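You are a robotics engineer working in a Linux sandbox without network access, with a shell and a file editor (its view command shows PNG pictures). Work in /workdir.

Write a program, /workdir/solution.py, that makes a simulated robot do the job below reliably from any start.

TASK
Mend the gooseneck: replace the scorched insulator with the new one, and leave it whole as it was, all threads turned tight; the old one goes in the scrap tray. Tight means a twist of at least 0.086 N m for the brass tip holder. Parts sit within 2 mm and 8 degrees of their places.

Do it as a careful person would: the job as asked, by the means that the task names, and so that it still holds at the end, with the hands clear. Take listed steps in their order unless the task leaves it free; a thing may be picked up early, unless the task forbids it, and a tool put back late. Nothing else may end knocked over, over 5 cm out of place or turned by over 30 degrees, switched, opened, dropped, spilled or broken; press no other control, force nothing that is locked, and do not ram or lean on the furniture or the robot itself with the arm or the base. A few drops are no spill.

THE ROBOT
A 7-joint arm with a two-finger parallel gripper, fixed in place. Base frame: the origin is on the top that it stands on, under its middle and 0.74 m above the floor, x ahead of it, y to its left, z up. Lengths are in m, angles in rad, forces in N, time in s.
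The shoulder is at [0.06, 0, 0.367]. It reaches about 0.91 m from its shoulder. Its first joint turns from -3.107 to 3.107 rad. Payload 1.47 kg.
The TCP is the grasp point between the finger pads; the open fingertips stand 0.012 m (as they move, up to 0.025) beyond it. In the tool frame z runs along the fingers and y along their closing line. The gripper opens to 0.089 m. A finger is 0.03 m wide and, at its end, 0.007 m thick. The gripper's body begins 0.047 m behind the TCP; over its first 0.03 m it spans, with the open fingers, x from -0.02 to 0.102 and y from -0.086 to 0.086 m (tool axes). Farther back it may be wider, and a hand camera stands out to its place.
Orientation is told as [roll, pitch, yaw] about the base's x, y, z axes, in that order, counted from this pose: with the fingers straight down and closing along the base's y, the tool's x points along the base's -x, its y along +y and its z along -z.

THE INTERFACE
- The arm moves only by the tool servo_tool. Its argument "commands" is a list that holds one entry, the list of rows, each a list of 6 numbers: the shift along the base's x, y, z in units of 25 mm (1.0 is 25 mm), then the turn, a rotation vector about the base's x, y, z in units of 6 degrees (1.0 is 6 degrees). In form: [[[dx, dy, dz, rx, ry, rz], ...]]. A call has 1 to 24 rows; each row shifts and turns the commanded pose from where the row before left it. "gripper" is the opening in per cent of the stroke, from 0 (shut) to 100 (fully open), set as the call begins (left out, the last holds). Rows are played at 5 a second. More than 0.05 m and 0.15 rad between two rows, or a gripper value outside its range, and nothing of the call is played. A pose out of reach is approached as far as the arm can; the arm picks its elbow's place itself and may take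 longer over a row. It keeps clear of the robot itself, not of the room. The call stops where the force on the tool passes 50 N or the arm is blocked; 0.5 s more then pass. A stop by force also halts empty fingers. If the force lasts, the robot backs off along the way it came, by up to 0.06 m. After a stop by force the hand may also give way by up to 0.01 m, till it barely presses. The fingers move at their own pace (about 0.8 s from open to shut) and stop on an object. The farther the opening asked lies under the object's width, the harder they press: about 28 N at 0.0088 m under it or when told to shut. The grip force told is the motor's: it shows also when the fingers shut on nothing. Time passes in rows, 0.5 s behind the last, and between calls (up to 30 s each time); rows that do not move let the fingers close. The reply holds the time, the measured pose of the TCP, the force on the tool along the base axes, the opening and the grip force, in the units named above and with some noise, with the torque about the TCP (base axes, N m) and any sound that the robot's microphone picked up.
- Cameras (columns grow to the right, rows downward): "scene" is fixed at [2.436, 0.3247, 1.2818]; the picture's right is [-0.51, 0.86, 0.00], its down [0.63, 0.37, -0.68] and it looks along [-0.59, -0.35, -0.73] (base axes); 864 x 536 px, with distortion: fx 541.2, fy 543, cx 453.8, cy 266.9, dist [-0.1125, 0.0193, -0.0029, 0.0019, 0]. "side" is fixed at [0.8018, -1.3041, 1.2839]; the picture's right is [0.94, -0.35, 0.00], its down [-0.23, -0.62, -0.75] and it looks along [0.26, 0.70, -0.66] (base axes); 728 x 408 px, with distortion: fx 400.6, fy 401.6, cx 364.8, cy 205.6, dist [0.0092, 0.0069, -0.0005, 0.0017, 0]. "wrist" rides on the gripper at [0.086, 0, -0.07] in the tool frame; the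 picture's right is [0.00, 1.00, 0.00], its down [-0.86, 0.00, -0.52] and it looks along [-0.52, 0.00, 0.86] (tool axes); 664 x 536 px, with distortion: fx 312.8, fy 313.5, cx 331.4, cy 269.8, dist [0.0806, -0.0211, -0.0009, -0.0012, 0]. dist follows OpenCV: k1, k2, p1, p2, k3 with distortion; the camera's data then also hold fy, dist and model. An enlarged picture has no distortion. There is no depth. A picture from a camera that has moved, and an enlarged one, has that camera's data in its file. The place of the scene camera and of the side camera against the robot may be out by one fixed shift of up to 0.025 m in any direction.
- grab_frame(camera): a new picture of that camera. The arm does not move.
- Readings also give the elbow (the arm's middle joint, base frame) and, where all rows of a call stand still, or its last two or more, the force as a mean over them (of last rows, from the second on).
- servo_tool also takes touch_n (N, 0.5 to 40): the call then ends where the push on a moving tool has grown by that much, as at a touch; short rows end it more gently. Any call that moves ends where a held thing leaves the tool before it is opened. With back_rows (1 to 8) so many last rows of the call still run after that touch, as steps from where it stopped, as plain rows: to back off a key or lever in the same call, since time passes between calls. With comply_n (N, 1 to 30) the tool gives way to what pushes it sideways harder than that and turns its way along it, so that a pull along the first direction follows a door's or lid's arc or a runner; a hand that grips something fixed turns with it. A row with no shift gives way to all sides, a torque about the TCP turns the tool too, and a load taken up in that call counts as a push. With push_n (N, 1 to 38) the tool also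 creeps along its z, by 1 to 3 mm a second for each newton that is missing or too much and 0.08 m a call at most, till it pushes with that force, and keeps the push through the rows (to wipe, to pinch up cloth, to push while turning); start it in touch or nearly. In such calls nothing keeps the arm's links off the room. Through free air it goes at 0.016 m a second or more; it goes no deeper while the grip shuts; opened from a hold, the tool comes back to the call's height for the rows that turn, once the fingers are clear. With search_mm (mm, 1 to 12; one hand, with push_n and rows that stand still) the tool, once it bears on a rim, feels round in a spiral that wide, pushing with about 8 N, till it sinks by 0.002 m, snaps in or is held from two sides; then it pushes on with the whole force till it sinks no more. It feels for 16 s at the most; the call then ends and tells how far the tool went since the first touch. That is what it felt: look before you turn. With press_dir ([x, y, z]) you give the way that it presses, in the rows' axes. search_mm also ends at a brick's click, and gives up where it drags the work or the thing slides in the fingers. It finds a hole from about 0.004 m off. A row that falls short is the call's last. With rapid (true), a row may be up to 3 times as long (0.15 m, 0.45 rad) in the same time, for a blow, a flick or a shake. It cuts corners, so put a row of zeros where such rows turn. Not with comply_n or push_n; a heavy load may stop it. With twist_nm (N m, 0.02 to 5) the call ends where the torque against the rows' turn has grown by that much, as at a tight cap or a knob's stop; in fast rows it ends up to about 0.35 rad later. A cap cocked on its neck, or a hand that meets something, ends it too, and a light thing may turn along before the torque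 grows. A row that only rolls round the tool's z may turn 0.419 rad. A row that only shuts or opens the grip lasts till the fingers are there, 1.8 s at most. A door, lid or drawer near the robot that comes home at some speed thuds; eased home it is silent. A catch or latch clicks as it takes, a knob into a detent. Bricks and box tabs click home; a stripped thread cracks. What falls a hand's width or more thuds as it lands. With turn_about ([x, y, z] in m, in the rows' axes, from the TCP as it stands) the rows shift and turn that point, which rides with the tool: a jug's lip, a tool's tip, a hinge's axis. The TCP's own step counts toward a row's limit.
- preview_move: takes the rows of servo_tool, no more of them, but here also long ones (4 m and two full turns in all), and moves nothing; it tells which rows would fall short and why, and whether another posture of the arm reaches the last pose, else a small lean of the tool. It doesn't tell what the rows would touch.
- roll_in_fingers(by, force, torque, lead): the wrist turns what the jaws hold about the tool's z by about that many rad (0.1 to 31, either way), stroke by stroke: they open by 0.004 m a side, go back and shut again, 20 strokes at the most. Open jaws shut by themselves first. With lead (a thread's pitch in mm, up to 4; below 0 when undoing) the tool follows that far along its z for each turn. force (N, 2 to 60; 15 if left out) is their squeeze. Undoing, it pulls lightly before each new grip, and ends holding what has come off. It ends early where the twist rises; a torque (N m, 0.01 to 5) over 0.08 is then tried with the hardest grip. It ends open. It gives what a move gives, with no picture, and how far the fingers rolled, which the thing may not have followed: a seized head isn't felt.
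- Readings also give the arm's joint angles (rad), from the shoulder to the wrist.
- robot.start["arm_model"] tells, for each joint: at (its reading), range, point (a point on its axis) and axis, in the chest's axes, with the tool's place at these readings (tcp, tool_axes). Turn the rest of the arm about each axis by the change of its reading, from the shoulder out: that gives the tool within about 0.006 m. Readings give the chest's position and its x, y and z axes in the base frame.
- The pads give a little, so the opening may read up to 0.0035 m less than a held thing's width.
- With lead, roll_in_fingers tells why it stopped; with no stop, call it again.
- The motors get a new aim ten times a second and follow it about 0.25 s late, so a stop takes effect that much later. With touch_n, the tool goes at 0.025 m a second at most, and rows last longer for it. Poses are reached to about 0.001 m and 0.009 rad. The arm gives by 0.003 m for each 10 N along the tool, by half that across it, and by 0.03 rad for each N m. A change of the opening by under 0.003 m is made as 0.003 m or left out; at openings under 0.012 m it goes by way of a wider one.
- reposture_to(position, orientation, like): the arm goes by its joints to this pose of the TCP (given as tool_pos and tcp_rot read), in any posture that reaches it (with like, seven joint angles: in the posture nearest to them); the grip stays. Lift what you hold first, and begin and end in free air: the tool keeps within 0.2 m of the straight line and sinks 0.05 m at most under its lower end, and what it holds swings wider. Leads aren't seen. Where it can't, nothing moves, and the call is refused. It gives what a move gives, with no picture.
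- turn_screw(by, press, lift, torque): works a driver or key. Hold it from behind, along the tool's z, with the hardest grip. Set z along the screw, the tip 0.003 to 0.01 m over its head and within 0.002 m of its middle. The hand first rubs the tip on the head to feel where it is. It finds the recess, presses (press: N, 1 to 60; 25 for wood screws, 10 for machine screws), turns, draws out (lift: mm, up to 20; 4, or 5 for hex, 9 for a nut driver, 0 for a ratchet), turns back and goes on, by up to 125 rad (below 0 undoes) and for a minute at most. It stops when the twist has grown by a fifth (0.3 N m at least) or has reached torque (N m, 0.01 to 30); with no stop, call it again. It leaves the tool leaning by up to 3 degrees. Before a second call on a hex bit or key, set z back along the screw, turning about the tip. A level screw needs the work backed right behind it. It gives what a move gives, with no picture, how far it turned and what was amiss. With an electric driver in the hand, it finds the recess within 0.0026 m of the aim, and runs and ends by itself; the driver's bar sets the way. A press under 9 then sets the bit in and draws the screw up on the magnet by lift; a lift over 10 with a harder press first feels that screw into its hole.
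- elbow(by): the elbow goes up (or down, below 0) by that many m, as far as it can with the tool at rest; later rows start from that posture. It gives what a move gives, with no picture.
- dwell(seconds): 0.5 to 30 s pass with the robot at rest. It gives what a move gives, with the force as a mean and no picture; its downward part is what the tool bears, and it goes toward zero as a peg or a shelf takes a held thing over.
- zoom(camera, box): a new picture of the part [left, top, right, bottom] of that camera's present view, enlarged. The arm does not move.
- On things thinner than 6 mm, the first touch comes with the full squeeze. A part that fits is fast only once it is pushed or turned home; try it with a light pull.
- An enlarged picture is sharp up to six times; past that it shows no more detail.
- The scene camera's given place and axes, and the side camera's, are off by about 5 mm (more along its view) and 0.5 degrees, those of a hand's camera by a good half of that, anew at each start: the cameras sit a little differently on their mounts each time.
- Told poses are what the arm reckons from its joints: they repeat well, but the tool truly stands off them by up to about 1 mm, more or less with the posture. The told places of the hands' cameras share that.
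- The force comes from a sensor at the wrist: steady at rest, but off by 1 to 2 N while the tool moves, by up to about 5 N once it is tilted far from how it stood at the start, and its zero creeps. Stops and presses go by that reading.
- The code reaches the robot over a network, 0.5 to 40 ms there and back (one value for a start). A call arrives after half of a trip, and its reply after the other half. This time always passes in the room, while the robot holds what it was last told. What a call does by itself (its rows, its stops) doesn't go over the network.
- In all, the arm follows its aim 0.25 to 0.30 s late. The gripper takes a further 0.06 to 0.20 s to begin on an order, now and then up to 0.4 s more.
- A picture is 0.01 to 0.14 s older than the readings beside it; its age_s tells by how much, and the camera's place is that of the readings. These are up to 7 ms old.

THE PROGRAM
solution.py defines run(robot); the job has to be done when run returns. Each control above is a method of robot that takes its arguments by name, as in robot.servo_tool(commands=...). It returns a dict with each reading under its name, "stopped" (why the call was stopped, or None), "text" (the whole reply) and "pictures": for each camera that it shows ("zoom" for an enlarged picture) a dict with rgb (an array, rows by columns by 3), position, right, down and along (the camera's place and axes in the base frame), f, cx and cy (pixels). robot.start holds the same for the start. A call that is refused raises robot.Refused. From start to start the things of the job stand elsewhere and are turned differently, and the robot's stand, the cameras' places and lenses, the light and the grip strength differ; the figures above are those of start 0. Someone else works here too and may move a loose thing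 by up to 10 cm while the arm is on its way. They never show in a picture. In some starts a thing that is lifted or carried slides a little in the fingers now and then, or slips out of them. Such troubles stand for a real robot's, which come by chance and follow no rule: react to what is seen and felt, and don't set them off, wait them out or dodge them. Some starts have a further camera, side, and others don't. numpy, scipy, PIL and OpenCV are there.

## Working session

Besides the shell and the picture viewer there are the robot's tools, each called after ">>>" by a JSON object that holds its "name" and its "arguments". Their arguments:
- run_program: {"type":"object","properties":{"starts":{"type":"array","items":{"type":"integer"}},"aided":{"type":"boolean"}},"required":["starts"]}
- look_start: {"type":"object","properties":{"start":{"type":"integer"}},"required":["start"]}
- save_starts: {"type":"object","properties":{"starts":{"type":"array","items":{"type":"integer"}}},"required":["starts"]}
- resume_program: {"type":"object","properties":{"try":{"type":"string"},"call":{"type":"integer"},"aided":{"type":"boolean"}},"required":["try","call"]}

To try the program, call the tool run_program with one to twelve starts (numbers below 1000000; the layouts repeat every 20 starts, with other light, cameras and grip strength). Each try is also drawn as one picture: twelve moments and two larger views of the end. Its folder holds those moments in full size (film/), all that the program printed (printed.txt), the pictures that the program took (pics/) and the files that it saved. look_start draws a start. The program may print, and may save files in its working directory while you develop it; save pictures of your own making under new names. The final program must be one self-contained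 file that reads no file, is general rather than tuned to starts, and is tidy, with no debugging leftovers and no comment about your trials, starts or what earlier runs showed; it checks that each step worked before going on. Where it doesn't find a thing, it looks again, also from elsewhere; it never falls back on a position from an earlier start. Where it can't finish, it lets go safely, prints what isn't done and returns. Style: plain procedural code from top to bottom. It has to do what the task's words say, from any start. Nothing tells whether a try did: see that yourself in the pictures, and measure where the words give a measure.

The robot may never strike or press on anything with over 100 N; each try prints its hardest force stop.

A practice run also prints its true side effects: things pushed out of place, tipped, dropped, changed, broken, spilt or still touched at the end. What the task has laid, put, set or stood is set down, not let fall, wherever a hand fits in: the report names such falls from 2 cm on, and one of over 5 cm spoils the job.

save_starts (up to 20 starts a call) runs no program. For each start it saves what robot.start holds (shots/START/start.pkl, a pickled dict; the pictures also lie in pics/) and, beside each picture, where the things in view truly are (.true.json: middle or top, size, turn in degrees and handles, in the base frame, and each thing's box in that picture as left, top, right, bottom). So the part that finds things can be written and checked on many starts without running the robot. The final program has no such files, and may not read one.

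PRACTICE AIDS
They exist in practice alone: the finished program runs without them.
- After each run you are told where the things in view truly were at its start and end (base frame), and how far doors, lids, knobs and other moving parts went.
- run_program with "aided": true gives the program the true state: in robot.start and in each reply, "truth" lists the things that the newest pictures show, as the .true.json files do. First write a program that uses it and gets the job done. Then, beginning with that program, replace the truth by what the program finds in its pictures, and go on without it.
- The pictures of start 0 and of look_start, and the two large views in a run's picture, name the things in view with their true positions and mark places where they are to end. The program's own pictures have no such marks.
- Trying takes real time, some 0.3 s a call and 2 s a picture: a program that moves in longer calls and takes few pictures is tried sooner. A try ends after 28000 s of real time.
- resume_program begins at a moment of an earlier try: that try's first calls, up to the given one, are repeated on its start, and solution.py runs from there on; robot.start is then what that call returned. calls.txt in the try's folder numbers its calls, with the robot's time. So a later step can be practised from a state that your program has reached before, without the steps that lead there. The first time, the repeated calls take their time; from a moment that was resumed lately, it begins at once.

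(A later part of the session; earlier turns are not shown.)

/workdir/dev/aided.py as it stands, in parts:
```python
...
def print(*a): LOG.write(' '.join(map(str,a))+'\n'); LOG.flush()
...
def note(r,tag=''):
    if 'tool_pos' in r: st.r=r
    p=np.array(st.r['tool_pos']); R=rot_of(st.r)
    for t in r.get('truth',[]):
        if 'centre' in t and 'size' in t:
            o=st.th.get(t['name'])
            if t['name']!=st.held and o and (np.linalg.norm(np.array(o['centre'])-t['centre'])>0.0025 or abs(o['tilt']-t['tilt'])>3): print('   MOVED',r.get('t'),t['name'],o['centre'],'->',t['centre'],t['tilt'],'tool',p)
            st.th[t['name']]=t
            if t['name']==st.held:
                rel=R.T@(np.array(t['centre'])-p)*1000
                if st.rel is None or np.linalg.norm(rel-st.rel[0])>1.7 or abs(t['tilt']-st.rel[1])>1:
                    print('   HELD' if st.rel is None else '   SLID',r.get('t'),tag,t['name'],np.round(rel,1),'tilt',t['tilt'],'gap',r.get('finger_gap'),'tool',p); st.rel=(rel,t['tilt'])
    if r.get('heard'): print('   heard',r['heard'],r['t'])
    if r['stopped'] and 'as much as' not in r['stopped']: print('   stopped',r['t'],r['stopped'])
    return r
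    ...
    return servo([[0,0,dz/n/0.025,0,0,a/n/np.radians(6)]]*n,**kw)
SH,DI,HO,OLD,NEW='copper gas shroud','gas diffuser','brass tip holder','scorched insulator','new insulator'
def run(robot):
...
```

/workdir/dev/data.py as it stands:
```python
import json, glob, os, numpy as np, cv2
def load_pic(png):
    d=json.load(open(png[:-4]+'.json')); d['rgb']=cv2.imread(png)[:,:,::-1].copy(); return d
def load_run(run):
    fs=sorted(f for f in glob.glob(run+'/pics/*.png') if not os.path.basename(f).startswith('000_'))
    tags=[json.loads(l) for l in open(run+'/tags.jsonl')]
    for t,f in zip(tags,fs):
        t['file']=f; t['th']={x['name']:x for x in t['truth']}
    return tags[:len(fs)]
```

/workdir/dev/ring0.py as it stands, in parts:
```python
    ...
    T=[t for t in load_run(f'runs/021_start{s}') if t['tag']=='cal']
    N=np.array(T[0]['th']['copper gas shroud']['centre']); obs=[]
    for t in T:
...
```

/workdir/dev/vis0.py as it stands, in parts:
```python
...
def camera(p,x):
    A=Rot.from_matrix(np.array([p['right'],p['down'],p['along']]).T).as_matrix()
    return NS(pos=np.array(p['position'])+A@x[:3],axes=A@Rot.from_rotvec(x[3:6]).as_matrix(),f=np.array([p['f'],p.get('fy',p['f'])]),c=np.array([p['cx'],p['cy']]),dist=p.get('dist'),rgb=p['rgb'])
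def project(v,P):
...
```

View /workdir/pics/m.png

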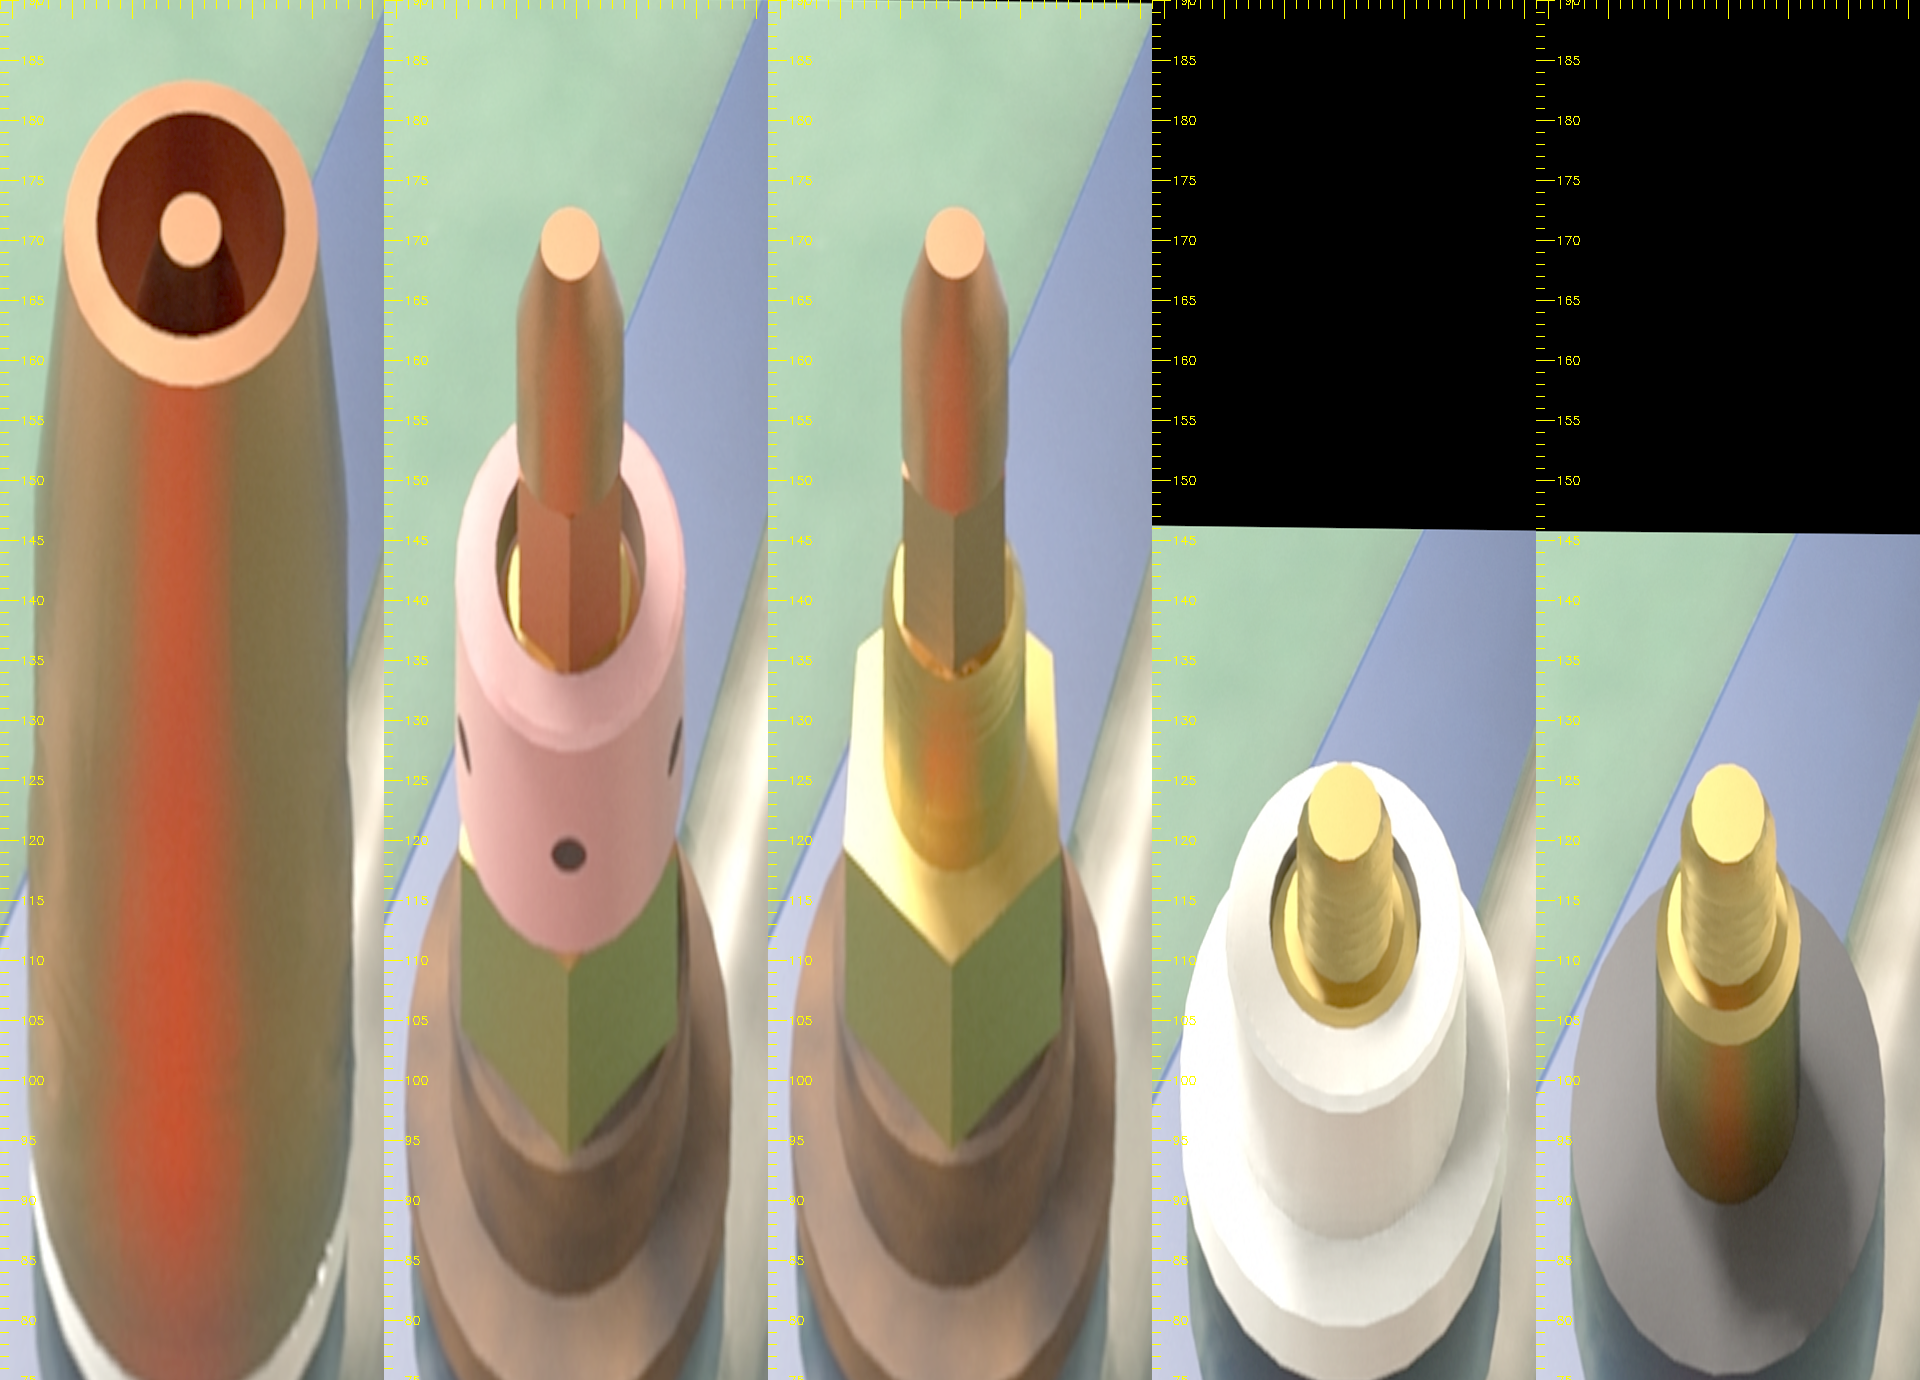

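```bash
mkdir -p /workdir/src && cd /workdir && cat > src/10_head.py <<'E'
"""Mend the gooseneck of a MIG torch: swap its scorched insulator for the new one.

The shroud, the diffuser and the tip holder are taken off and stood on the bench, the old
insulator goes in the scrap tray, and the stack is built up again on the new insulator.
Parts are found by matching their outlines in enlarged pictures of the wrist camera.
Lengths are in m, but for the parts' sections, which are in mm.
"""
from types import SimpleNamespace

import cv2
import numpy as np
from scipy.optimize import least_squares
from scipy.spatial.transform import Rotation

X, Y, Z = np.eye(3)
FLAT = np.array([1.0, 1.0, 0.0])


class Trouble(Exception):
    """A step did not work and has to be done again."""


class GiveUp(Exception):
    """The job cannot be finished."""


# ---------------------------------------------------------------- the parts

def make_part(name, section, hexagon=0.0, **facts):
    """A turned part. section: (radius, height) corners in mm; a hexagon is that high."""
    section = np.array(section, float)
    solid = np.zeros((800, 200), np.uint8)
    cv2.fillPoly(solid, [np.round(section * 10).astype(np.int32) + [0, 10]], 1)
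    return SimpleNamespace(name=name, section=section / 1000, hexagon=hexagon / 1000,
                           solid=cv2.erode(solid, np.ones((5, 5), np.uint8)) > 0,
                           radius=section[:, 0].max() / 1000, length=section[:, 1].max() / 1000,
                           **facts)


INSULATOR = [(6.25, 0), (13.5, 0), (13.5, 4), (10, 4), (10, 13.6), (9.6, 14), (6.25, 14)]

STUD = make_part('neck', [(0, 0), (13, 0), (13, 5), (6, 5), (6, 17.5), (5, 18.5), (4, 18.5),
                          (4, 26.5), (3, 27.5), (0, 27.5)], seat=0.095)
OLD = make_part('scorched insulator', INSULATOR, seat=0.100, grip=0.031, width=0.0195)
NEW = make_part('new insulator', INSULATOR, seat=0.100, grip=0.031, width=0.0195)
HOLDER = make_part('tip holder', [(4, 0), (8.5, 0), (8.5, 14), (6, 14), (6, 27), (4.3, 28),
                                  (4.4, 50), (2.4, 56), (0, 56), (0, 10), (4, 10)],
                   hexagon=14, seat=0.114, grip=0.028, width=0.017)
DIFFUSER = make_part('gas diffuser', [(6.3, 0), (9.4, 0), (9.4, 15.6), (9, 16), (6.3, 16)],
                     seat=0.128, grip=0.029, width=0.0185)
SHROUD = make_part('gas shroud', [(10.5, 0), (13.5, 0), (13.5, 16), (13, 18), (13, 44), (10.5, 68),
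                                  (8, 68)], seat=0.104, grip=0.044, width=0.0266)
MOUTH = make_part('mouth of the shroud', [(8, 0), (10.5, 0), (10.5, 0.1), (8, 0.1)], seat=0.172)
E
cat > src/20_geom.py <<'E'


# ---------------------------------------------------------------- geometry

def unit(v):
    return v / (np.linalg.norm(v, axis=-1, keepdims=True) + 1e-12)


def wrap(angle):
    return (angle + np.pi) % (2 * np.pi) - np.pi


def heading(v):
    return np.arctan2(v[1], v[0])


def turned(vector):
    """The rotation matrix of a rotation vector."""
    return Rotation.from_rotvec(vector).as_matrix()


def pose(point, frame=np.eye(3)):
    """A pose as a 4 x 4 matrix. That of a part lies in its foot, with z along its axis."""
    result = np.eye(4)
    result[:3, :3], result[:3, 3] = frame, point
    return result


def shifted(place, shift):
    return pose(shift) @ place


def apply(place, points):
    return points @ place[:3, :3].T + place[:3, 3]


def at(point, height):
    return np.array([point[0], point[1], height])


def apart(a, b):
    """The level distance between points."""
    return np.linalg.norm((a - b)[..., :2], axis=-1)


def tilt_of(place):
    return np.arccos(np.clip(place[2, 2], -1, 1))


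def middle(part, place):
    return apply(place, Z * part.length / 2)


def skin(part):
    """Points on a part's circular edges, in its own frame."""
    angle = np.linspace(0, 2 * np.pi, 24, endpoint=False)
    return np.concatenate([circle(part, r, z, angle) for r, z in part.section])


def circle(part, r, z, angle):
    if z <= part.hexagon and part.hexagon and r == part.radius:
        r = r / np.cos(angle % (np.pi / 3) - np.pi / 6)
    return np.stack([r * np.cos(angle), r * np.sin(angle), np.full(len(angle), z)], -1)
E
cat > src/30_match.py <<'E'


# ---------------------------------------------------------------- matching outlines

def make_view(picture, mount=np.zeros(6), tool=None, gap=0.0):
    """A picture with its camera; mount corrects the camera's shift and turn."""
    axes = np.array([picture['right'], picture['down'], picture['along']]).T
    told = pose(picture['position'], Rotation.from_matrix(axes).as_matrix())
    return SimpleNamespace(rgb=np.asarray(picture['rgb'], np.float32), told=told,
                           camera=told @ pose(mount[:3], turned(mount[3:])),
                           f=np.array([picture['f'], picture.get('fy', picture['f'])]),
                           centre=np.array([picture['cx'], picture['cy']]),
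                           dist=picture.get('dist'), tool=tool, gap=gap, edges={})


def project(view, points):
    """Pixels of points; those that the lens cannot see lie far outside the picture."""
    local = apply(np.linalg.inv(view.camera), points)
    xy = local[..., :2] / np.maximum(local[..., 2:], 1e-4)
    r2 = (xy ** 2).sum(-1, keepdims=True)
    if view.dist is not None:
        k1, k2, p1, p2, k3 = view.dist
        p = np.array([p2, p1])
        xy = xy * (1 + r2 * (k1 + r2 * (k2 + r2 * k3)) + 2 * (xy @ p)[..., None]) + r2 * p
    return np.where(r2 < 2.2, xy * view.f + view.centre, -1e4)


def sample(image, pixels):
    """The image's values at a two-dimensional array of pixels, zero outside it."""
    pixels = np.clip(pixels, -1e4, 1e4).astype(np.float32)
    return cv2.remap(image, pixels[..., 0], pixels[..., 1], cv2.INTER_LINEAR)


def behind_hand(view, points):
    """Which points the fingers hide from the wrist camera."""
    to_tool = np.linalg.inv(view.tool)
    points, eye = apply(to_tool, points), apply(to_tool, view.camera[:3, 3])
    hidden = np.zeros(points.shape[:-1], bool)
    for x in (-0.014, 0.0, 0.014):
        share = (x - eye[0]) / (points[..., 0] - eye[0] - 1e-9)
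        _, y, z = np.moveaxis(eye + share[..., None] * (points - eye), -1, 0)
        outside = np.abs(y) - view.gap / 2
        finger = (outside > -0.0005) & (outside < 0.012 + 0.9 * (0.026 - z)) & (z < 0.026)
        hidden |= (share > 0) & (share < 1) & (finger | (z < -0.04))
    return hidden


def outline(view, part, place):
    """The edges of a part that the camera sees: points on them and their directions."""
    eye = apply(np.linalg.inv(place), view.camera[:3, 3])
    lines = []
    for before, (r, z), after in zip(np.roll(part.section, 1, 0), part.section,
                                     np.roll(part.section, -1, 0)):
        bend = unit(part.section[0] * 0 + (r, z) - before) @ unit(after - (r, z))
        if r > 0 and bend < 0.8:
            lines.append(circle(part, r, z, np.linspace(0, 2 * np.pi, 73)))
        rise = after[1] - z
        if rise > 0.003:
            slope = (after[0] - r) / rise
            graze = (r + slope * (eye[2] - z)) / np.hypot(*eye[:2])
            if z < part.hexagon:
                angles = np.arange(6) * np.pi / 3
            else:
                angles = heading(eye) + np.arccos(np.clip(graze, -1, 1)) * np.array([-1, 1])
                angles = angles[:2 * int(abs(graze) < 1)]
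            for low, high in zip(circle(part, r, z, angles), circle(part, *after, angles)):
                lines.append(np.linspace(low, high, int(rise / 0.001) + 1))
    points = np.concatenate([(line[1:] + line[:-1]) / 2 for line in lines])
    steps = np.concatenate([np.diff(line, axis=0) for line in lines])

    rays = points[:, None] + unit(eye - points)[:, None] * np.geomspace(0.0005, 0.07, 70)[:, None]
    radius = np.hypot(rays[..., 0], rays[..., 1])
    if part.hexagon:
        angle = np.arctan2(rays[..., 1], rays[..., 0]) % (np.pi / 3) - np.pi / 6
        radius = np.where((rays[..., 2] < part.hexagon) & (radius > 0.007),
                          radius * np.cos(angle), radius)
    hidden = part.solid[np.clip(np.round(rays[..., 2] * 1e4 + 10).astype(int), 0, 799),
                        np.minimum(np.round(radius * 1e4).astype(int), 199)].any(1)
    points, steps = apply(place, points), steps @ place[:3, :3].T
    if view.tool is not None:
        hidden |= behind_hand(view, points)
    return points[~hidden], steps[~hidden]


def edge_field(view, blur):
    """Per pixel the doubled direction of the colour gradient, of length 1 at a clear edge."""
    blur = round(2 ** (np.round(2 * np.log2(max(blur, 1.2))) / 2), 1)
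    if blur not in view.edges:
        smooth = cv2.GaussianBlur(view.rgb, (0, 0), blur)
        gx = cv2.Sobel(smooth, cv2.CV_32F, 1, 0, scale=blur / 8)
        gy = cv2.Sobel(smooth, cv2.CV_32F, 0, 1, scale=blur / 8)
        xx, yy, xy = [cv2.transform(g, np.ones((1, 3))) for g in (gx * gx, gy * gy, gx * gy)]
        faint = 0.05 * cv2.transform(smooth, np.ones((1, 3)) / 3) + 0.6
        view.edges[blur] = np.dstack([xx - yy, 2 * xy]) / (xx + yy + faint ** 2)[..., None]
    return view.edges[blur]


def pixels_per_m(view, point):
    return view.f[0] / np.linalg.norm(point - view.camera[:3, 3])


def support(view, part, place, shifts, blur):
    """For each shift of the part, how well the picture's edges bear out its outline (up to 1)."""
    points, steps = outline(view, part, place)
    if len(points) < 20:
        return np.zeros(len(shifts))
    along = project(view, points + steps) - project(view, points)
    weight = np.linalg.norm(along, axis=1) + 1e-9
    wanted = np.stack([along[:, 1] ** 2 - along[:, 0] ** 2, -2 * along[:, 0] * along[:, 1]], -1)
    field = edge_field(view, blur * pixels_per_m(view, points.mean(0)))
    found = sample(field, project(view, points + shifts[:, None]))
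    return (found * wanted / weight[:, None]).sum((1, 2)) / weight.sum()


def refine(view, part, place, shifts, turns):
    """Draw the outline onto the nearest edges. The rows of shifts and of turns give the ways
    the part is free to move, each as long as that move is likely to be."""
    smooth = cv2.GaussianBlur(view.rgb, (0, 0), 1.0)
    moved = np.zeros(len(shifts) + len(turns))
    for reach in (0.0012, 0.0008, 0.0005, 0.0004, 0.0003):
        points, steps = outline(view, part, place)
        if len(points) < 20:
            break
        pivot, pixels = middle(part, place), project(view, points)
        normal = unit(project(view, points + steps) - pixels) @ np.array([[0, 1], [-1, 0]])
        span = max(reach * pixels_per_m(view, pivot), 2.0)
        offsets = np.linspace(-span, span, 25)
        across = sample(smooth, pixels[:, None] + offsets[:, None] * normal[:, None])
        slope = np.linalg.norm(np.gradient(across, offsets, axis=1), axis=2)
        slope /= across.mean((1, 2))[:, None] + 10
        peak = (slope / (slope.max(1, keepdims=True) + 1e-6)) ** 8 + 1e-9
        error = peak @ offsets / peak.sum(1)
        trust = np.minimum(slope.max(1) / 0.05, 1) ** 2 * (np.abs(error) < 0.85 * span)
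        trust *= across.min((1, 2)) > -1
        motions = [np.broadcast_to(s, points.shape) for s in shifts]
        motions += [np.cross(t, points - pivot) for t in turns]
        effect = np.stack([((project(view, points + 0.01 * m) - pixels) * normal).sum(1) * 100
                           for m in motions], 1)
        change = np.zeros(len(moved))
        for _ in range(6):
            weight = 0.1 * trust / (1 + ((error - effect @ change) / (0.3 * span)) ** 2) ** 2
            change = np.linalg.solve(effect.T * weight @ effect + np.eye(len(moved)),
                                     effect.T * weight @ error - moved)
        moved += change
        turn = turned(change[len(shifts):] @ np.reshape(turns, (-1, 3)))
        place = pose(pivot + change[:len(shifts)] @ np.array(shifts), turn) @ shifted(place, -pivot)
    return place


def grid(first, second, reach):
    """Shifts within reach along two directions."""
    steps = np.arange(-reach, reach + 1e-6, max(0.001, reach / 20))
    shifts = (steps[:, None, None] * first + steps[:, None] * second).reshape(-1, 3)
    return shifts[np.linalg.norm(shifts, axis=1) <= reach * 1.05]


def match(view, part, guesses, offsets, shifts, turns=()):
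    """Try each guessed pose at all offsets and refine the best; gives (support, pose)."""
    tried = []
    for guess in guesses:
        scores = support(view, part, guess, offsets, 0.0005)
        tried.append((scores.max(), shifted(guess, offsets[scores.argmax()])))
    tried.sort(key=lambda entry: -entry[0])
    refined = [refine(view, part, place, shifts, turns) for _, place in tried[:3]]
    scores = [support(view, part, place, np.zeros((1, 3)), 0.0002)[0] for place in refined]
    return max(scores), refined[int(np.argmax(scores))]
E
cat > dev/lib.py <<'E'
import sys, glob, time; sys.path.insert(0,'/workdir/dev')
from data import *
for _f in sorted(glob.glob('/workdir/src/*.py')): exec(compile(open(_f).read(),_f,'exec'))
R0=np.diag([-1.,1,-1])
BYNAME={'copper gas shroud':SHROUD,'gas diffuser':DIFFUSER,'brass tip holder':HOLDER,'scorched insulator':OLD,'new insulator':NEW}
def tool_of(t): return pose(t['tool_pos'],Rotation.from_euler('xyz',t['tcp_rot']).as_matrix()@R0)
def view_of(t,mount): return make_view(load_pic(t['file']),mount,tool_of(t),t['gap'])
def draw(view,items,text=''):
    im=np.ascontiguousarray((255*(view.rgb/255)**0.65).astype(np.uint8))
    for part,place in items:
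        for q in project(view,outline(view,part,place)[0]): cv2.circle(im,tuple(np.round(q*8).astype(int).tolist()),10,(0,255,255),-1,cv2.LINE_AA,3)
    cv2.putText(im,text,(5,25),0,0.8,(255,255,0),2); return im
def sheet(ims,cols,w,out='/workdir/pics/m.png'):
    h=int(w*536/664); ims=[cv2.resize(i,(w,h),interpolation=cv2.INTER_AREA) for i in ims]
    while len(ims)%cols: ims.append(np.zeros_like(ims[0]))
    cv2.imwrite(out,np.vstack([np.hstack(ims[i:i+cols]) for i in range(0,len(ims),cols)])[:,:,::-1])
E
cat > dev/t1.py <<'E'
from lib import *
np.set_printoptions(precision=2,suppress=True,linewidth=200)
ims=[]
for s in (3,4,5,6,7,8):
    x=np.load(f'dev/cal{s}.npy'); N=np.r_[x[6:8],0]
    for t in load_run(f'runs/021_start{s}'):
        w=t['tag'].split(' ',1)
        if w[0]!='neck': continue
        v=view_of(t,x[:6]); part={'shroud':SHROUD,'diffuser':DIFFUSER,'holder':HOLDER,'old':OLD,'new':NEW,'bare':STUD}[w[1]]
        g=[pose(at(N,part.seat),turned(Z*a)) for a in (np.radians(np.arange(0,60,10)) if part.hexagon else [0])]
        ray=unit(at(N,part.seat)-v.camera[:3,3]); t0=time.time()
        sc,p=match(v,part,g,grid(X,Y,0.01),[X*0.005,Y*0.005],[Z*0.2]*bool(part.hexagon))
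        sc3,p3=match(v,part,[p],np.zeros((1,3)),[X*0.005,Y*0.005,ray*0.005],[Z*0.2]*bool(part.hexagon))
        toolinv=v.tool[:3,:3].T
        print(s,w[1].ljust(9),'%.2f'%sc,toolinv@(p[:3,3]-g[0][:3,3])*1e3,'%.2f'%sc3,toolinv@(p3[:3,3]-g[0][:3,3])*1e3,'%.2fs'%(time.time()-t0))
        if s==6: ims.append(draw(v,[(part,p)],t['tag']))
sheet(ims,4,500)
E
python3 dev/t1.py | sort -k2,2 -s
```

```text
3 bare      0.75 [ 0.61 -0.67  0.  ] 0.76 [ 0.4  -0.68  0.33] 0.08s
4 bare      0.73 [0.56 0.24 0.  ] 0.74 [0.47 0.24 0.13] 0.08s
5 bare      0.77 [0.05 0.04 0.  ] 0.77 [-0.11  0.05  0.24] 0.09s
6 bare      0.75 [-0.12  0.48  0.  ] 0.75 [ 0.16  0.48 -0.43] 0.10s
7 bare      0.74 [ 0.04 -0.42 -0.  ] 0.74 [-0.19 -0.41  0.35] 0.09s
3 diffuser  0.54 [ 0.21 -0.01  0.  ] 0.55 [ 0.51 -0.01 -0.48] 0.10s
3 diffuser  0.53 [ 0.58 -0.21  0.  ] 0.53 [ 0.92 -0.2  -0.55] 0.06s
4 diffuser  0.56 [0.47 0.06 0.  ] 0.57 [ 0.84  0.06 -0.51] 0.06s
4 diffuser  0.53 [0.06 0.4  0.  ] 0.55 [ 0.76  0.4  -1.02] 0.06s
5 diffuser  0.51 [-0.05  0.48  0.  ] 0.53 [ 0.39  0.52 -0.68] 0.06s
5 diffuser  0.47 [-0.55  0.22  0.  ] 0.49 [ 0.25  0.24 -1.31] 0.06s
6 diffuser  0.56 [0.46 0.58 0.  ] 0.57 [ 0.93  0.57 -0.7 ] 0.06s
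6 diffuser  0.54 [-0.5   0.97  0.  ] 0.57 [ 0.43  0.98 -1.47] 0.07s
7 diffuser  0.58 [-0.13  0.03  0.  ] 0.58 [ 0.19  0.03 -0.49] 0.07s
7 diffuser  0.59 [-0.26 -0.14  0.  ] 0.59 [-0.02 -0.15 -0.36] 0.06s
8 diffuser  0.54 [ 0.38 -0.27 -0.  ] 0.58 [ 1.32 -0.25 -1.38] 0.07s
3 holder    0.76 [ 0.58 -0.67  0.  ] 0.76 [ 0.56 -0.67  0.03] 0.25s
3 holder    0.77 [ 0.1  -0.17  0.  ] 0.77 [-0.18 -0.16  0.47] 0.25s
4 holder    0.76 [0.37 0.36 0.  ] 0.77 [0.12 0.37 0.36] 0.25s
4 holder    0.72 [-0.05  0.32  0.  ] 0.72 [ 0.09  0.32 -0.22] 0.25s
5 holder    0.75 [ 0.02  0.51 -0.  ] 0.75 [-0.06  0.51  0.14] 0.25s
5 holder    0.70 [-0.77  0.4   0.  ] 0.71 [-0.16  0.42 -1.11] 0.25s
6 holder    0.78 [ 0.32  0.64 -0.  ] 0.78 [ 0.52  0.64 -0.31] 0.25s
6 holder    0.75 [-0.7   0.88  0.  ] 0.76 [-0.01  0.88 -1.27] 0.26s
7 holder    0.75 [ 0.12  0.52 -0.  ] 0.76 [0.   0.52 0.18] 0.25s
7 holder    0.76 [-0.1   0.08 -0.  ] 0.76 [-0.14  0.09  0.05] 0.26s
8 holder    0.76 [-0.01  0.48  0.  ] 0.76 [ 0.41  0.47 -0.64] 0.24s
3 new       0.75 [ 0.98 -0.26  0.  ] 0.75 [ 1.1  -0.27 -0.22] 0.07s
4 new       0.76 [0.53 0.65 0.  ] 0.76 [ 0.63  0.65 -0.17] 0.07s
5 new       0.69 [-0.02 -0.04 -0.  ] 0.69 [ 0.06 -0.04 -0.12] 0.08s
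6 new       0.75 [ 0.39 -0.07 -0.  ] 0.76 [ 0.7  -0.09 -0.53] 0.08s
7 new       0.77 [ 0.16 -0.57 -0.  ] 0.77 [ 0.06 -0.57  0.18] 0.08s
3 old       0.76 [ 0.14 -0.6   0.  ] 0.77 [-0.21 -0.59  0.68] 0.07s
4 old       0.77 [0.1  0.23 0.  ] 0.77 [-0.15  0.23  0.44] 0.08s
5 old       0.77 [ 0.19  0.83 -0.  ] 0.77 [-0.13  0.84  0.55] 0.08s
6 old       0.79 [ 0.04  0.14 -0.  ] 0.79 [ 0.22  0.14 -0.31] 0.08s
7 old       0.79 [-0.1 -0.3  0. ] 0.79 [-0.15 -0.29  0.1 ] 0.08s
8 old       0.78 [ 0.32  0.26 -0.  ] 0.79 [ 0.91  0.23 -1.  ] 0.08s
3 shroud    0.96 [-0.05 -0.16 -0.  ] 0.96 [-0.02 -0.16 -0.04] 0.06s
4 shroud    0.96 [-0.29  0.42 -0.  ] 0.96 [-0.18  0.42 -0.19] 0.07s
5 shroud    0.96 [-0.14  0.14  0.  ] 0.96 [-0.26  0.14  0.19] 0.06s
6 shroud    0.88 [-1.56  1.11  0.01] 0.96 [ 0.01  0.88 -1.79] 0.07s
7 shroud    0.97 [ 0.01 -0.02  0.  ] 0.97 [-0.45  0.03  0.57] 0.07s
```

View /workdir/pics/m.png

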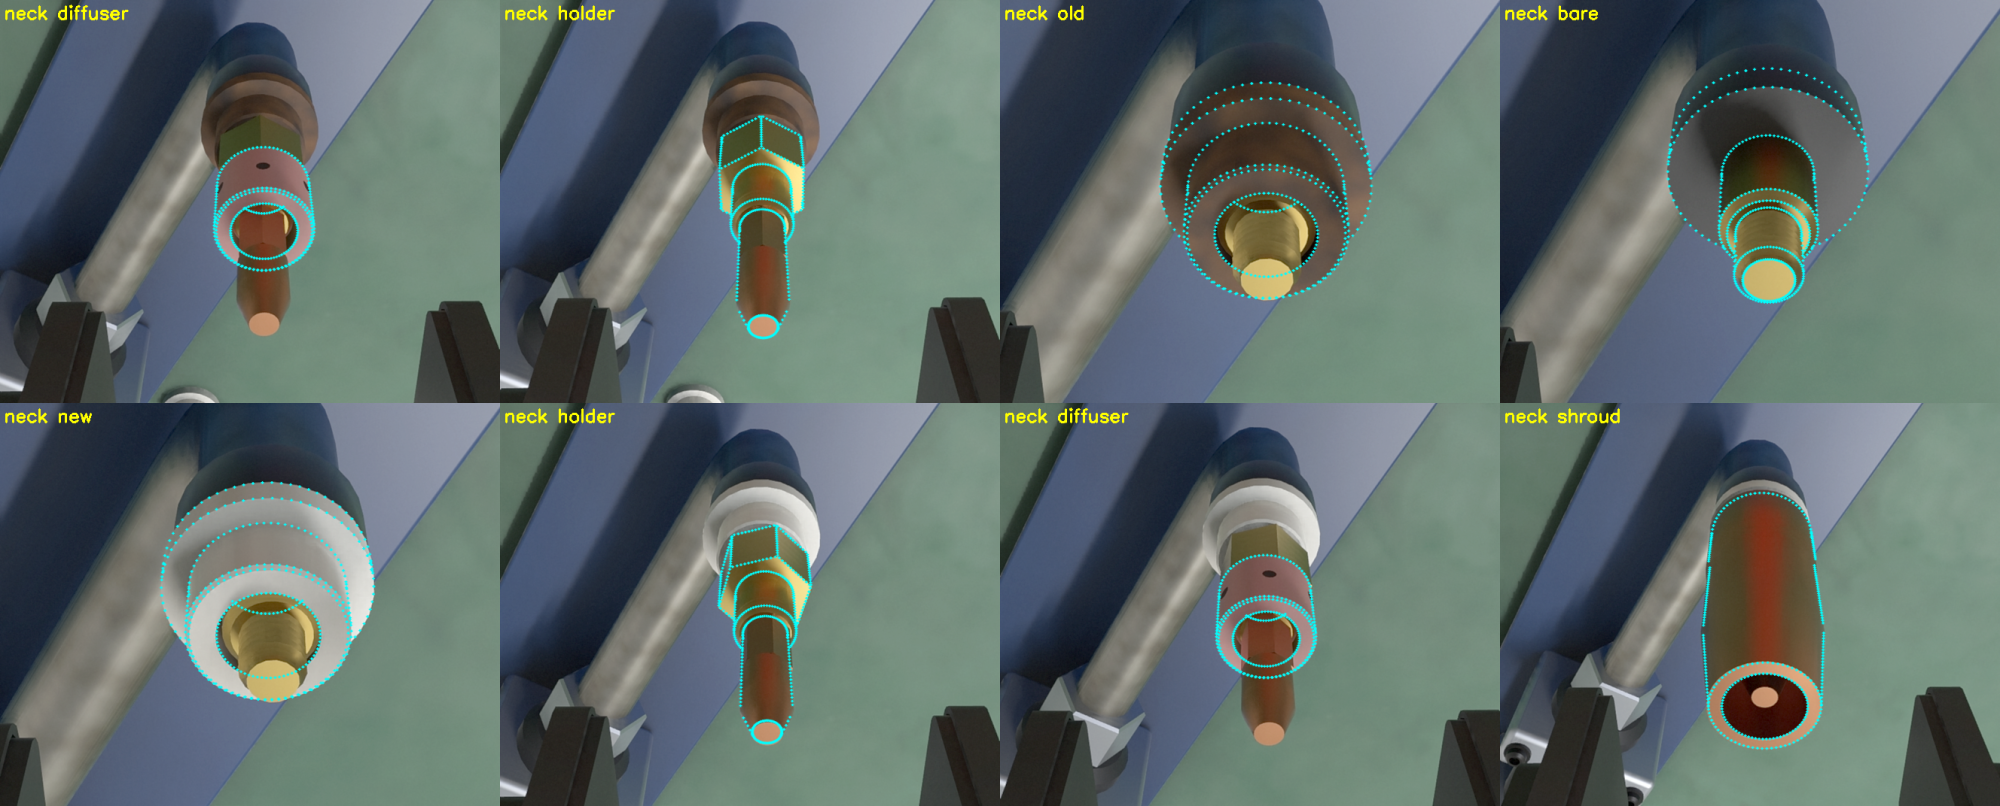

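```bash
cd /workdir && cat > dev/t2.py <<'E'
from lib import *
np.set_printoptions(precision=2,suppress=True,linewidth=200)
ims=[]
for s in (3,4,5,6,7,8):
    x=np.load(f'dev/cal{s}.npy')
    for t in load_run(f'runs/021_start{s}'):
        w=t['tag'].split(' ',1)
        if w[0] not in('gripped','carried'): continue
        v=view_of(t,x[:6]); part=BYNAME[w[1]]; tx,ty,tz=v.tool[:3,:3].T
        g=v.tool@pose(Z*part.grip,R0)
        ray=unit(middle(part,g)-v.camera[:3,3]); t0=time.time()
        gs=[shifted(g,tz*d) for d in (-0.004,0,0.004,0.008)]
        sc,p=match(v,part,gs,grid(tx,ty*0.1,0.005),[tx*0.003,ty*0.001,tz*0.003],[ty*0.05,tx*0.01]+[tz*0.2]*bool(part.hexagon))
        h=np.linalg.inv(v.tool)@p; tr=t['th'][w[1]]; c=apply(np.linalg.inv(v.tool),np.array(tr['centre']))
        print(s,w[0],part.name.split()[-1].ljust(9),'%.2f'%sc,'foot',(h[:3,3]-Z*part.grip)*1e3,'axis',np.degrees(h[:2,2]),'mid-truth',(middle(part,h)-c)*1e3,tr['tilt'],'%.2fs'%(time.time()-t0))
        if s==6: ims.append(draw(v,[(part,p)],t['tag']))
sheet(ims,4,500)
E
python3 dev/t2.py | sort -k3,3 -s
```

```text
3 gripped diffuser  0.54 foot [-1.03 -0.2   0.71] axis [ 0.89 -0.  ] mid-truth [-0.44  1.59  0.32] 0 0.10s
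3 gripped diffuser  0.49 foot [-1.25  0.01  0.12] axis [ 0.84 -0.13] mid-truth [-0.51  1.47  0.02] 0 0.10s
3 carried diffuser  0.83 foot [-1.53 -0.21  0.73] axis [ 0.62 -0.18] mid-truth [-0.34  1.07  0.53] 0 0.10s
3 gripped diffuser  0.82 foot [-0.74 -0.16  0.31] axis [0.67 0.02] mid-truth [-1.25  1.62  0.71] 0 0.09s
3 carried diffuser  0.77 foot [-0.96 -0.14  0.65] axis [0.58 0.06] mid-truth [-0.83  0.67  0.95] 0 0.10s
4 gripped diffuser  0.52 foot [0.09 0.1  0.19] axis [0.82 0.07] mid-truth [-0.36  0.12  0.99] 0 0.09s
4 carried diffuser  0.80 foot [-0.31  0.02  0.34] axis [0.74 0.  ] mid-truth [-0.8   0.34  0.84] 0 0.09s
4 gripped diffuser  0.81 foot [ 0.72 -0.08 -0.21] axis [0.82 0.  ] mid-truth [-0.1   0.39  0.69] 0 0.09s
4 carried diffuser  0.74 foot [ 0.74  0.17 -0.18] axis [0.79 0.01] mid-truth [-0.62 -0.09  1.12] 0 0.09s
5 gripped diffuser  0.56 foot [-0.21  0.01  2.37] axis [0.91 0.04] mid-truth [-0.53  0.05  0.87] 0 0.08s
5 carried diffuser  0.76 foot [-0.11  0.07  2.16] axis [ 0.69 -0.  ] mid-truth [-0.14  0.38  1.16] 0 0.08s
5 gripped diffuser  0.76 foot [-0.73  0.75  1.25] axis [0.19 0.01] mid-truth [-0.68  0.93  0.75] 0 0.09s
5 carried diffuser  0.76 foot [-0.73  0.22  1.29] axis [ 0.2  -0.01] mid-truth [-1.18  0.35  1.09] 0 0.08s
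6 gripped diffuser  0.55 foot [1.45 0.44 0.24] axis [0.56 0.05] mid-truth [-0.05 -0.46  0.34] 0 0.09s
6 carried diffuser  0.80 foot [1.29 0.78 0.32] axis [0.65 0.08] mid-truth [0.62 0.14 0.02] 0 0.09s
6 gripped diffuser  0.82 foot [0.01 0.27 0.34] axis [0.25 0.02] mid-truth [ 0.5  -0.86  0.24] 0 0.09s
6 carried diffuser  0.76 foot [0.22 0.26 0.7 ] axis [0.2 0.1] mid-truth [0.62 0.16 0.8 ] 0 0.09s
7 gripped diffuser  0.51 foot [-0.46 -0.03  0.83] axis [ 0.48 -0.08] mid-truth [-0.93 -0.02  0.83] 0 0.08s
7 carried diffuser  0.83 foot [-0.74  0.03  0.64] axis [ 0.55 -0.01] mid-truth [-0.37 -0.39  0.94] 0 0.08s
7 gripped diffuser  0.83 foot [0.06 0.15 0.26] axis [ 0.57 -0.12] mid-truth [-0.57 -0.35  0.56] 0 0.08s
7 carried diffuser  0.78 foot [-0.04 -0.01  0.63] axis [ 0.67 -0.14] mid-truth [-0.1   0.25  0.83] 0 0.09s
8 gripped diffuser  0.50 foot [-0.16 -0.45 -1.22] axis [ 0.72 -0.02] mid-truth [ 0.07 -0.84 -0.32] 0 0.09s
8 carried diffuser  0.78 foot [-0.33 -0.36 -1.19] axis [0.59 0.02] mid-truth [ 0.64 -0.48  0.21] 0 0.08s
3 gripped holder    0.71 foot [ 0.98 -0.43  0.04] axis [ 0.12 -0.04] mid-truth [-0.74 -1.42  0.03] 0 0.16s
3 carried holder    0.72 foot [ 0.14 -0.25 -0.2 ] axis [0.11 0.02] mid-truth [-0.11  0.93 -0.3 ] 0 0.17s
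3 gripped holder    0.74 foot [ 0.91 -0.19 -0.35] axis [ 0.32 -0.02] mid-truth [0.17 1.08 0.25] 0 0.15s
3 carried holder    0.70 foot [ 1.09 -0.5  -0.53] axis [ 0.38 -0.11] mid-truth [-0.52 -1.74 -0.04] 0 0.16s
4 gripped holder    0.57 foot [-2.41  0.16  3.05] axis [1.59 0.02] mid-truth [-1.37 -0.26  2.16] 0 0.17s
4 carried holder    0.61 foot [-2.11 -0.1   3.44] axis [-1.14  0.05] mid-truth [-2.11  0.24  2.55] 0 0.16s
4 gripped holder    0.63 foot [-2.72  0.38  3.27] axis [-1.14 -0.07] mid-truth [-2.84 -0.03  2.67] 0 0.17s
4 carried holder    0.55 foot [-1.95  0.21  3.06] axis [ 0.89 -0.11] mid-truth [-1.44 -0.35  2.26] 0 0.16s
5 gripped holder    0.69 foot [-0.74 -0.28  2.01] axis [0.14 0.11] mid-truth [-0.23  0.04 -0.19] 0 0.15s
5 carried holder    0.73 foot [-0.83  0.34  2.26] axis [-0.2   0.14] mid-truth [-0.17  0.07  0.26] 0 0.14s
5 gripped holder    0.71 foot [ 0.89  0.02 -0.29] axis [0.16 0.38] mid-truth [0.24 0.13 0.21] 0 0.15s
5 carried holder    0.68 foot [ 0.65 -0.17 -0.55] axis [0.24 0.24] mid-truth [ 0.04 -0.1  -0.15] 0 0.15s
6 gripped holder    0.60 foot [-0.05  0.01  1.43] axis [-0.16  0.13] mid-truth [ 1.02  0.2  -0.97] 0 0.17s
6 carried holder    0.69 foot [-0.84  0.35  3.04] axis [-0.94  0.24] mid-truth [-0.52 -0.46  0.94] 0 0.16s
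6 gripped holder    0.64 foot [-1.25  0.39  2.81] axis [0.32 0.16] mid-truth [-1.48 -0.04  2.52] 1 0.15s
6 carried holder    0.64 foot [-1.86  0.19  3.05] axis [0.47 0.21] mid-truth [-2.69  0.13  3.45] 1 0.16s
7 gripped holder    0.70 foot [ 0.3  -0.04  1.38] axis [0.33 0.04] mid-truth [ 0.28  0.07 -0.22] 0 0.14s
7 carried holder    0.68 foot [-1.55  0.14  3.38] axis [-0.46  0.14] mid-truth [-1.21 -0.24  1.88] 0 0.17s
7 gripped holder    0.69 foot [ 0.1  -0.02  0.34] axis [0.08 0.08] mid-truth [ 0.72 -0.3   0.34] 0 0.15s
7 carried holder    0.68 foot [ 0.49 -0.11  0.12] axis [0.16 0.05] mid-truth [1.08 0.55 0.22] 0 0.15s
8 gripped holder    0.65 foot [0.79 0.43 0.6 ] axis [ 0.13 -0.04] mid-truth [ 0.77  0.92 -0.9 ] 0 0.15s
8 carried holder    0.70 foot [ 0.27 -0.69  0.9 ] axis [0.13 0.02] mid-truth [ 1.69 -0.5  -0.99] 0 0.15s
3 gripped insulator 0.61 foot [-1.02  0.01 -0.35] axis [0.39 0.02] mid-truth [-0.1   1.24  0.25] 0 0.11s
3 carried insulator 0.78 foot [-1.41  0.08  0.03] axis [0.44 0.08] mid-truth [-1.05  1.49  0.64] 0 0.11s
3 gripped insulator 0.72 foot [1.17 0.37 1.01] axis [0.48 0.  ] mid-truth [0.6  1.07 0.51] 0 0.10s
3 carried insulator 0.72 foot [1.27 0.   0.73] axis [ 0.45 -0.  ] mid-truth [-0.7   1.13  0.73] 0 0.11s
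4 gripped insulator 0.55 foot [-0.14  0.18  0.2 ] axis [ 0.25 -0.07] mid-truth [0.1  0.17 0.5 ] 0 0.10s
4 carried insulator 0.73 foot [0.11 0.13 0.42] axis [ 0.27 -0.2 ] mid-truth [0.16 0.61 0.72] 1 0.10s
4 gripped insulator 0.77 foot [-0.48  0.54 -0.28] axis [ 0.69 -0.02] mid-truth [-0.25  0.92  0.42] 0 0.10s
4 carried insulator 0.73 foot [-0.58 -0.11 -0.13] axis [ 0.31 -0.03] mid-truth [-0.12  0.48  0.47] 0 0.10s
5 gripped insulator 0.63 foot [-0.21  0.29  2.08] axis [ 0.12 -0.14] mid-truth [-0.63  0.15  0.78] 0 0.10s
5 carried insulator 0.81 foot [-0.49  0.26  2.1 ] axis [-0.07 -0.08] mid-truth [-1.02  0.14  0.7 ] 0 0.10s
5 gripped insulator 0.66 foot [ 0.57 -0.01  0.48] axis [ 0.15 -0.03] mid-truth [0.14 0.24 0.68] 0 0.10s
5 carried insulator 0.65 foot [0.46 0.3  0.7 ] axis [-0.03 -0.02] mid-truth [-0.03  0.24  0.79] 0 0.09s
6 gripped insulator 0.57 foot [ 0.93  0.68 -0.22] axis [-0.28  0.03] mid-truth [ 1.51 -0.18 -0.12] 0 0.10s
6 carried insulator 0.77 foot [ 1.02  0.57 -0.03] axis [-0.17  0.08] mid-truth [ 0.98  0.61 -0.23] 0 0.10s
6 gripped insulator 0.74 foot [-0.56 -0.04  1.28] axis [-0.07  0.08] mid-truth [-0.95  0.05  0.38] 0 0.11s
6 carried insulator 0.76 foot [-0.83  0.61  1.41] axis [-0.17  0.05] mid-truth [ 1.   -0.12  0.21] 0 0.11s
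7 gripped insulator 0.63 foot [ 0.59 -0.11  0.53] axis [-0.07  0.05] mid-truth [0.18 0.22 0.83] 0 0.10s
7 carried insulator 0.80 foot [ 0.48 -0.18  1.08] axis [0.14 0.04] mid-truth [-0.43 -0.34  0.99] 0 0.10s
7 gripped insulator 0.73 foot [-0.53  0.17  0.78] axis [0.29 0.09] mid-truth [-0.12 -0.08  0.58] 0 0.10s
7 carried insulator 0.75 foot [-0.58 -0.05  0.51] axis [ 0.2  -0.02] mid-truth [ 0.08 -0.49  0.4 ] 0 0.10s
8 gripped insulator 0.57 foot [ 0.93 -0.09 -0.41] axis [ 0.23 -0.13] mid-truth [ 1.41 -0.44 -0.41] 0 0.10s
3 gripped shroud    0.94 foot [-0.64 -0.16 -0.47] axis [0.25 0.11] mid-truth [-0.64  1.26 -0.27] 0 0.12s
3 carried shroud    0.95 foot [-0.57 -0.11 -0.19] axis [0.17 0.08] mid-truth [0.07 1.77 0.71] 0 0.10s
3 gripped shroud    0.94 foot [-0.79 -0.32  0.51] axis [0.09 0.01] mid-truth [-0.09  1.    0.41] 0 0.10s
3 carried shroud    0.93 foot [-0.75  0.1   0.99] axis [0.09 0.08] mid-truth [-0.28  1.51  0.59] 0 0.10s
4 gripped shroud    0.50 foot [ 0.45  0.08 -0.51] axis [0.4  0.12] mid-truth [ 0.41  0.2  -0.31] 0 0.11s
4 carried shroud    0.51 foot [ 0.05 -0.08 -0.27] axis [0.28 0.02] mid-truth [-0.39 -0.26 -0.08] 0 0.11s
4 gripped shroud    0.55 foot [ 1.28  0.16 -0.2 ] axis [ 0.16 -0.04] mid-truth [0.65 0.06 0.1 ] 0 0.10s
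4 carried shroud    0.55 foot [ 1.34  0.22 -0.18] axis [ 0.17 -0.05] mid-truth [0.09 0.03 0.62] 0 0.10s
5 gripped shroud    0.93 foot [-0.57  0.03  0.76] axis [0.05 0.07] mid-truth [-0.05  0.42  0.06] 0 0.09s
5 carried shroud    0.94 foot [-0.45  0.37  1.23] axis [-0.13  0.13] mid-truth [0.38 0.43 0.93] 0 0.08s
5 gripped shroud    0.94 foot [0.36 0.36 0.24] axis [-0.28  0.02] mid-truth [-0.2   0.72  0.54] 0 0.09s
5 carried shroud    0.93 foot [ 0.21  0.24 -0.06] axis [-0.32 -0.08] mid-truth [-0.42  0.24  0.45] 0 0.09s
6 gripped shroud    0.75 foot [ 2.09  0.31 -0.24] axis [-0.13  0.28] mid-truth [ 1.35  0.17 -0.54] 0 0.10s
6 carried shroud    0.76 foot [ 1.89  0.47 -0.36] axis [-0.11  0.27] mid-truth [ 1.38 -0.28 -0.16] 0 0.10s
6 gripped shroud    0.74 foot [ 1.28  0.27 -0.12] axis [-0.22  0.17] mid-truth [ 2.02 -0.61 -0.72] 0 0.10s
6 carried shroud    0.74 foot [1.1  0.25 0.04] axis [-0.16  0.21] mid-truth [ 1.06  0.45 -0.16] 0 0.11s
7 gripped shroud    0.88 foot [ 0.39 -0.17 -0.03] axis [-0.09 -0.12] mid-truth [ 0.53 -0.23  0.07] 0 0.11s
7 carried shroud    0.89 foot [ 0.73 -0.04 -0.28] axis [-0.1  -0.04] mid-truth [-0.12 -0.15  0.41] 0 0.11s
7 gripped shroud    0.84 foot [ 0.21  0.06 -0.38] axis [ 0.04 -0.22] mid-truth [-0.13 -0.13  0.22] 0 0.10s
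7 carried shroud    0.91 foot [0.02 0.26 0.91] axis [ 0.05 -0.05] mid-truth [-0.09  0.23  0.41] 0 0.10s
8 gripped shroud    0.81 foot [ 1.4  -0.45 -1.39] axis [0.06 0.15] mid-truth [ 0.92 -0.36 -0.89] 0 0.09s
8 carried shroud    0.83 foot [ 1.36 -0.31 -1.75] axis [-0.07  0.11] mid-truth [ 1.37 -0.53 -1.35] 0 0.08s
```

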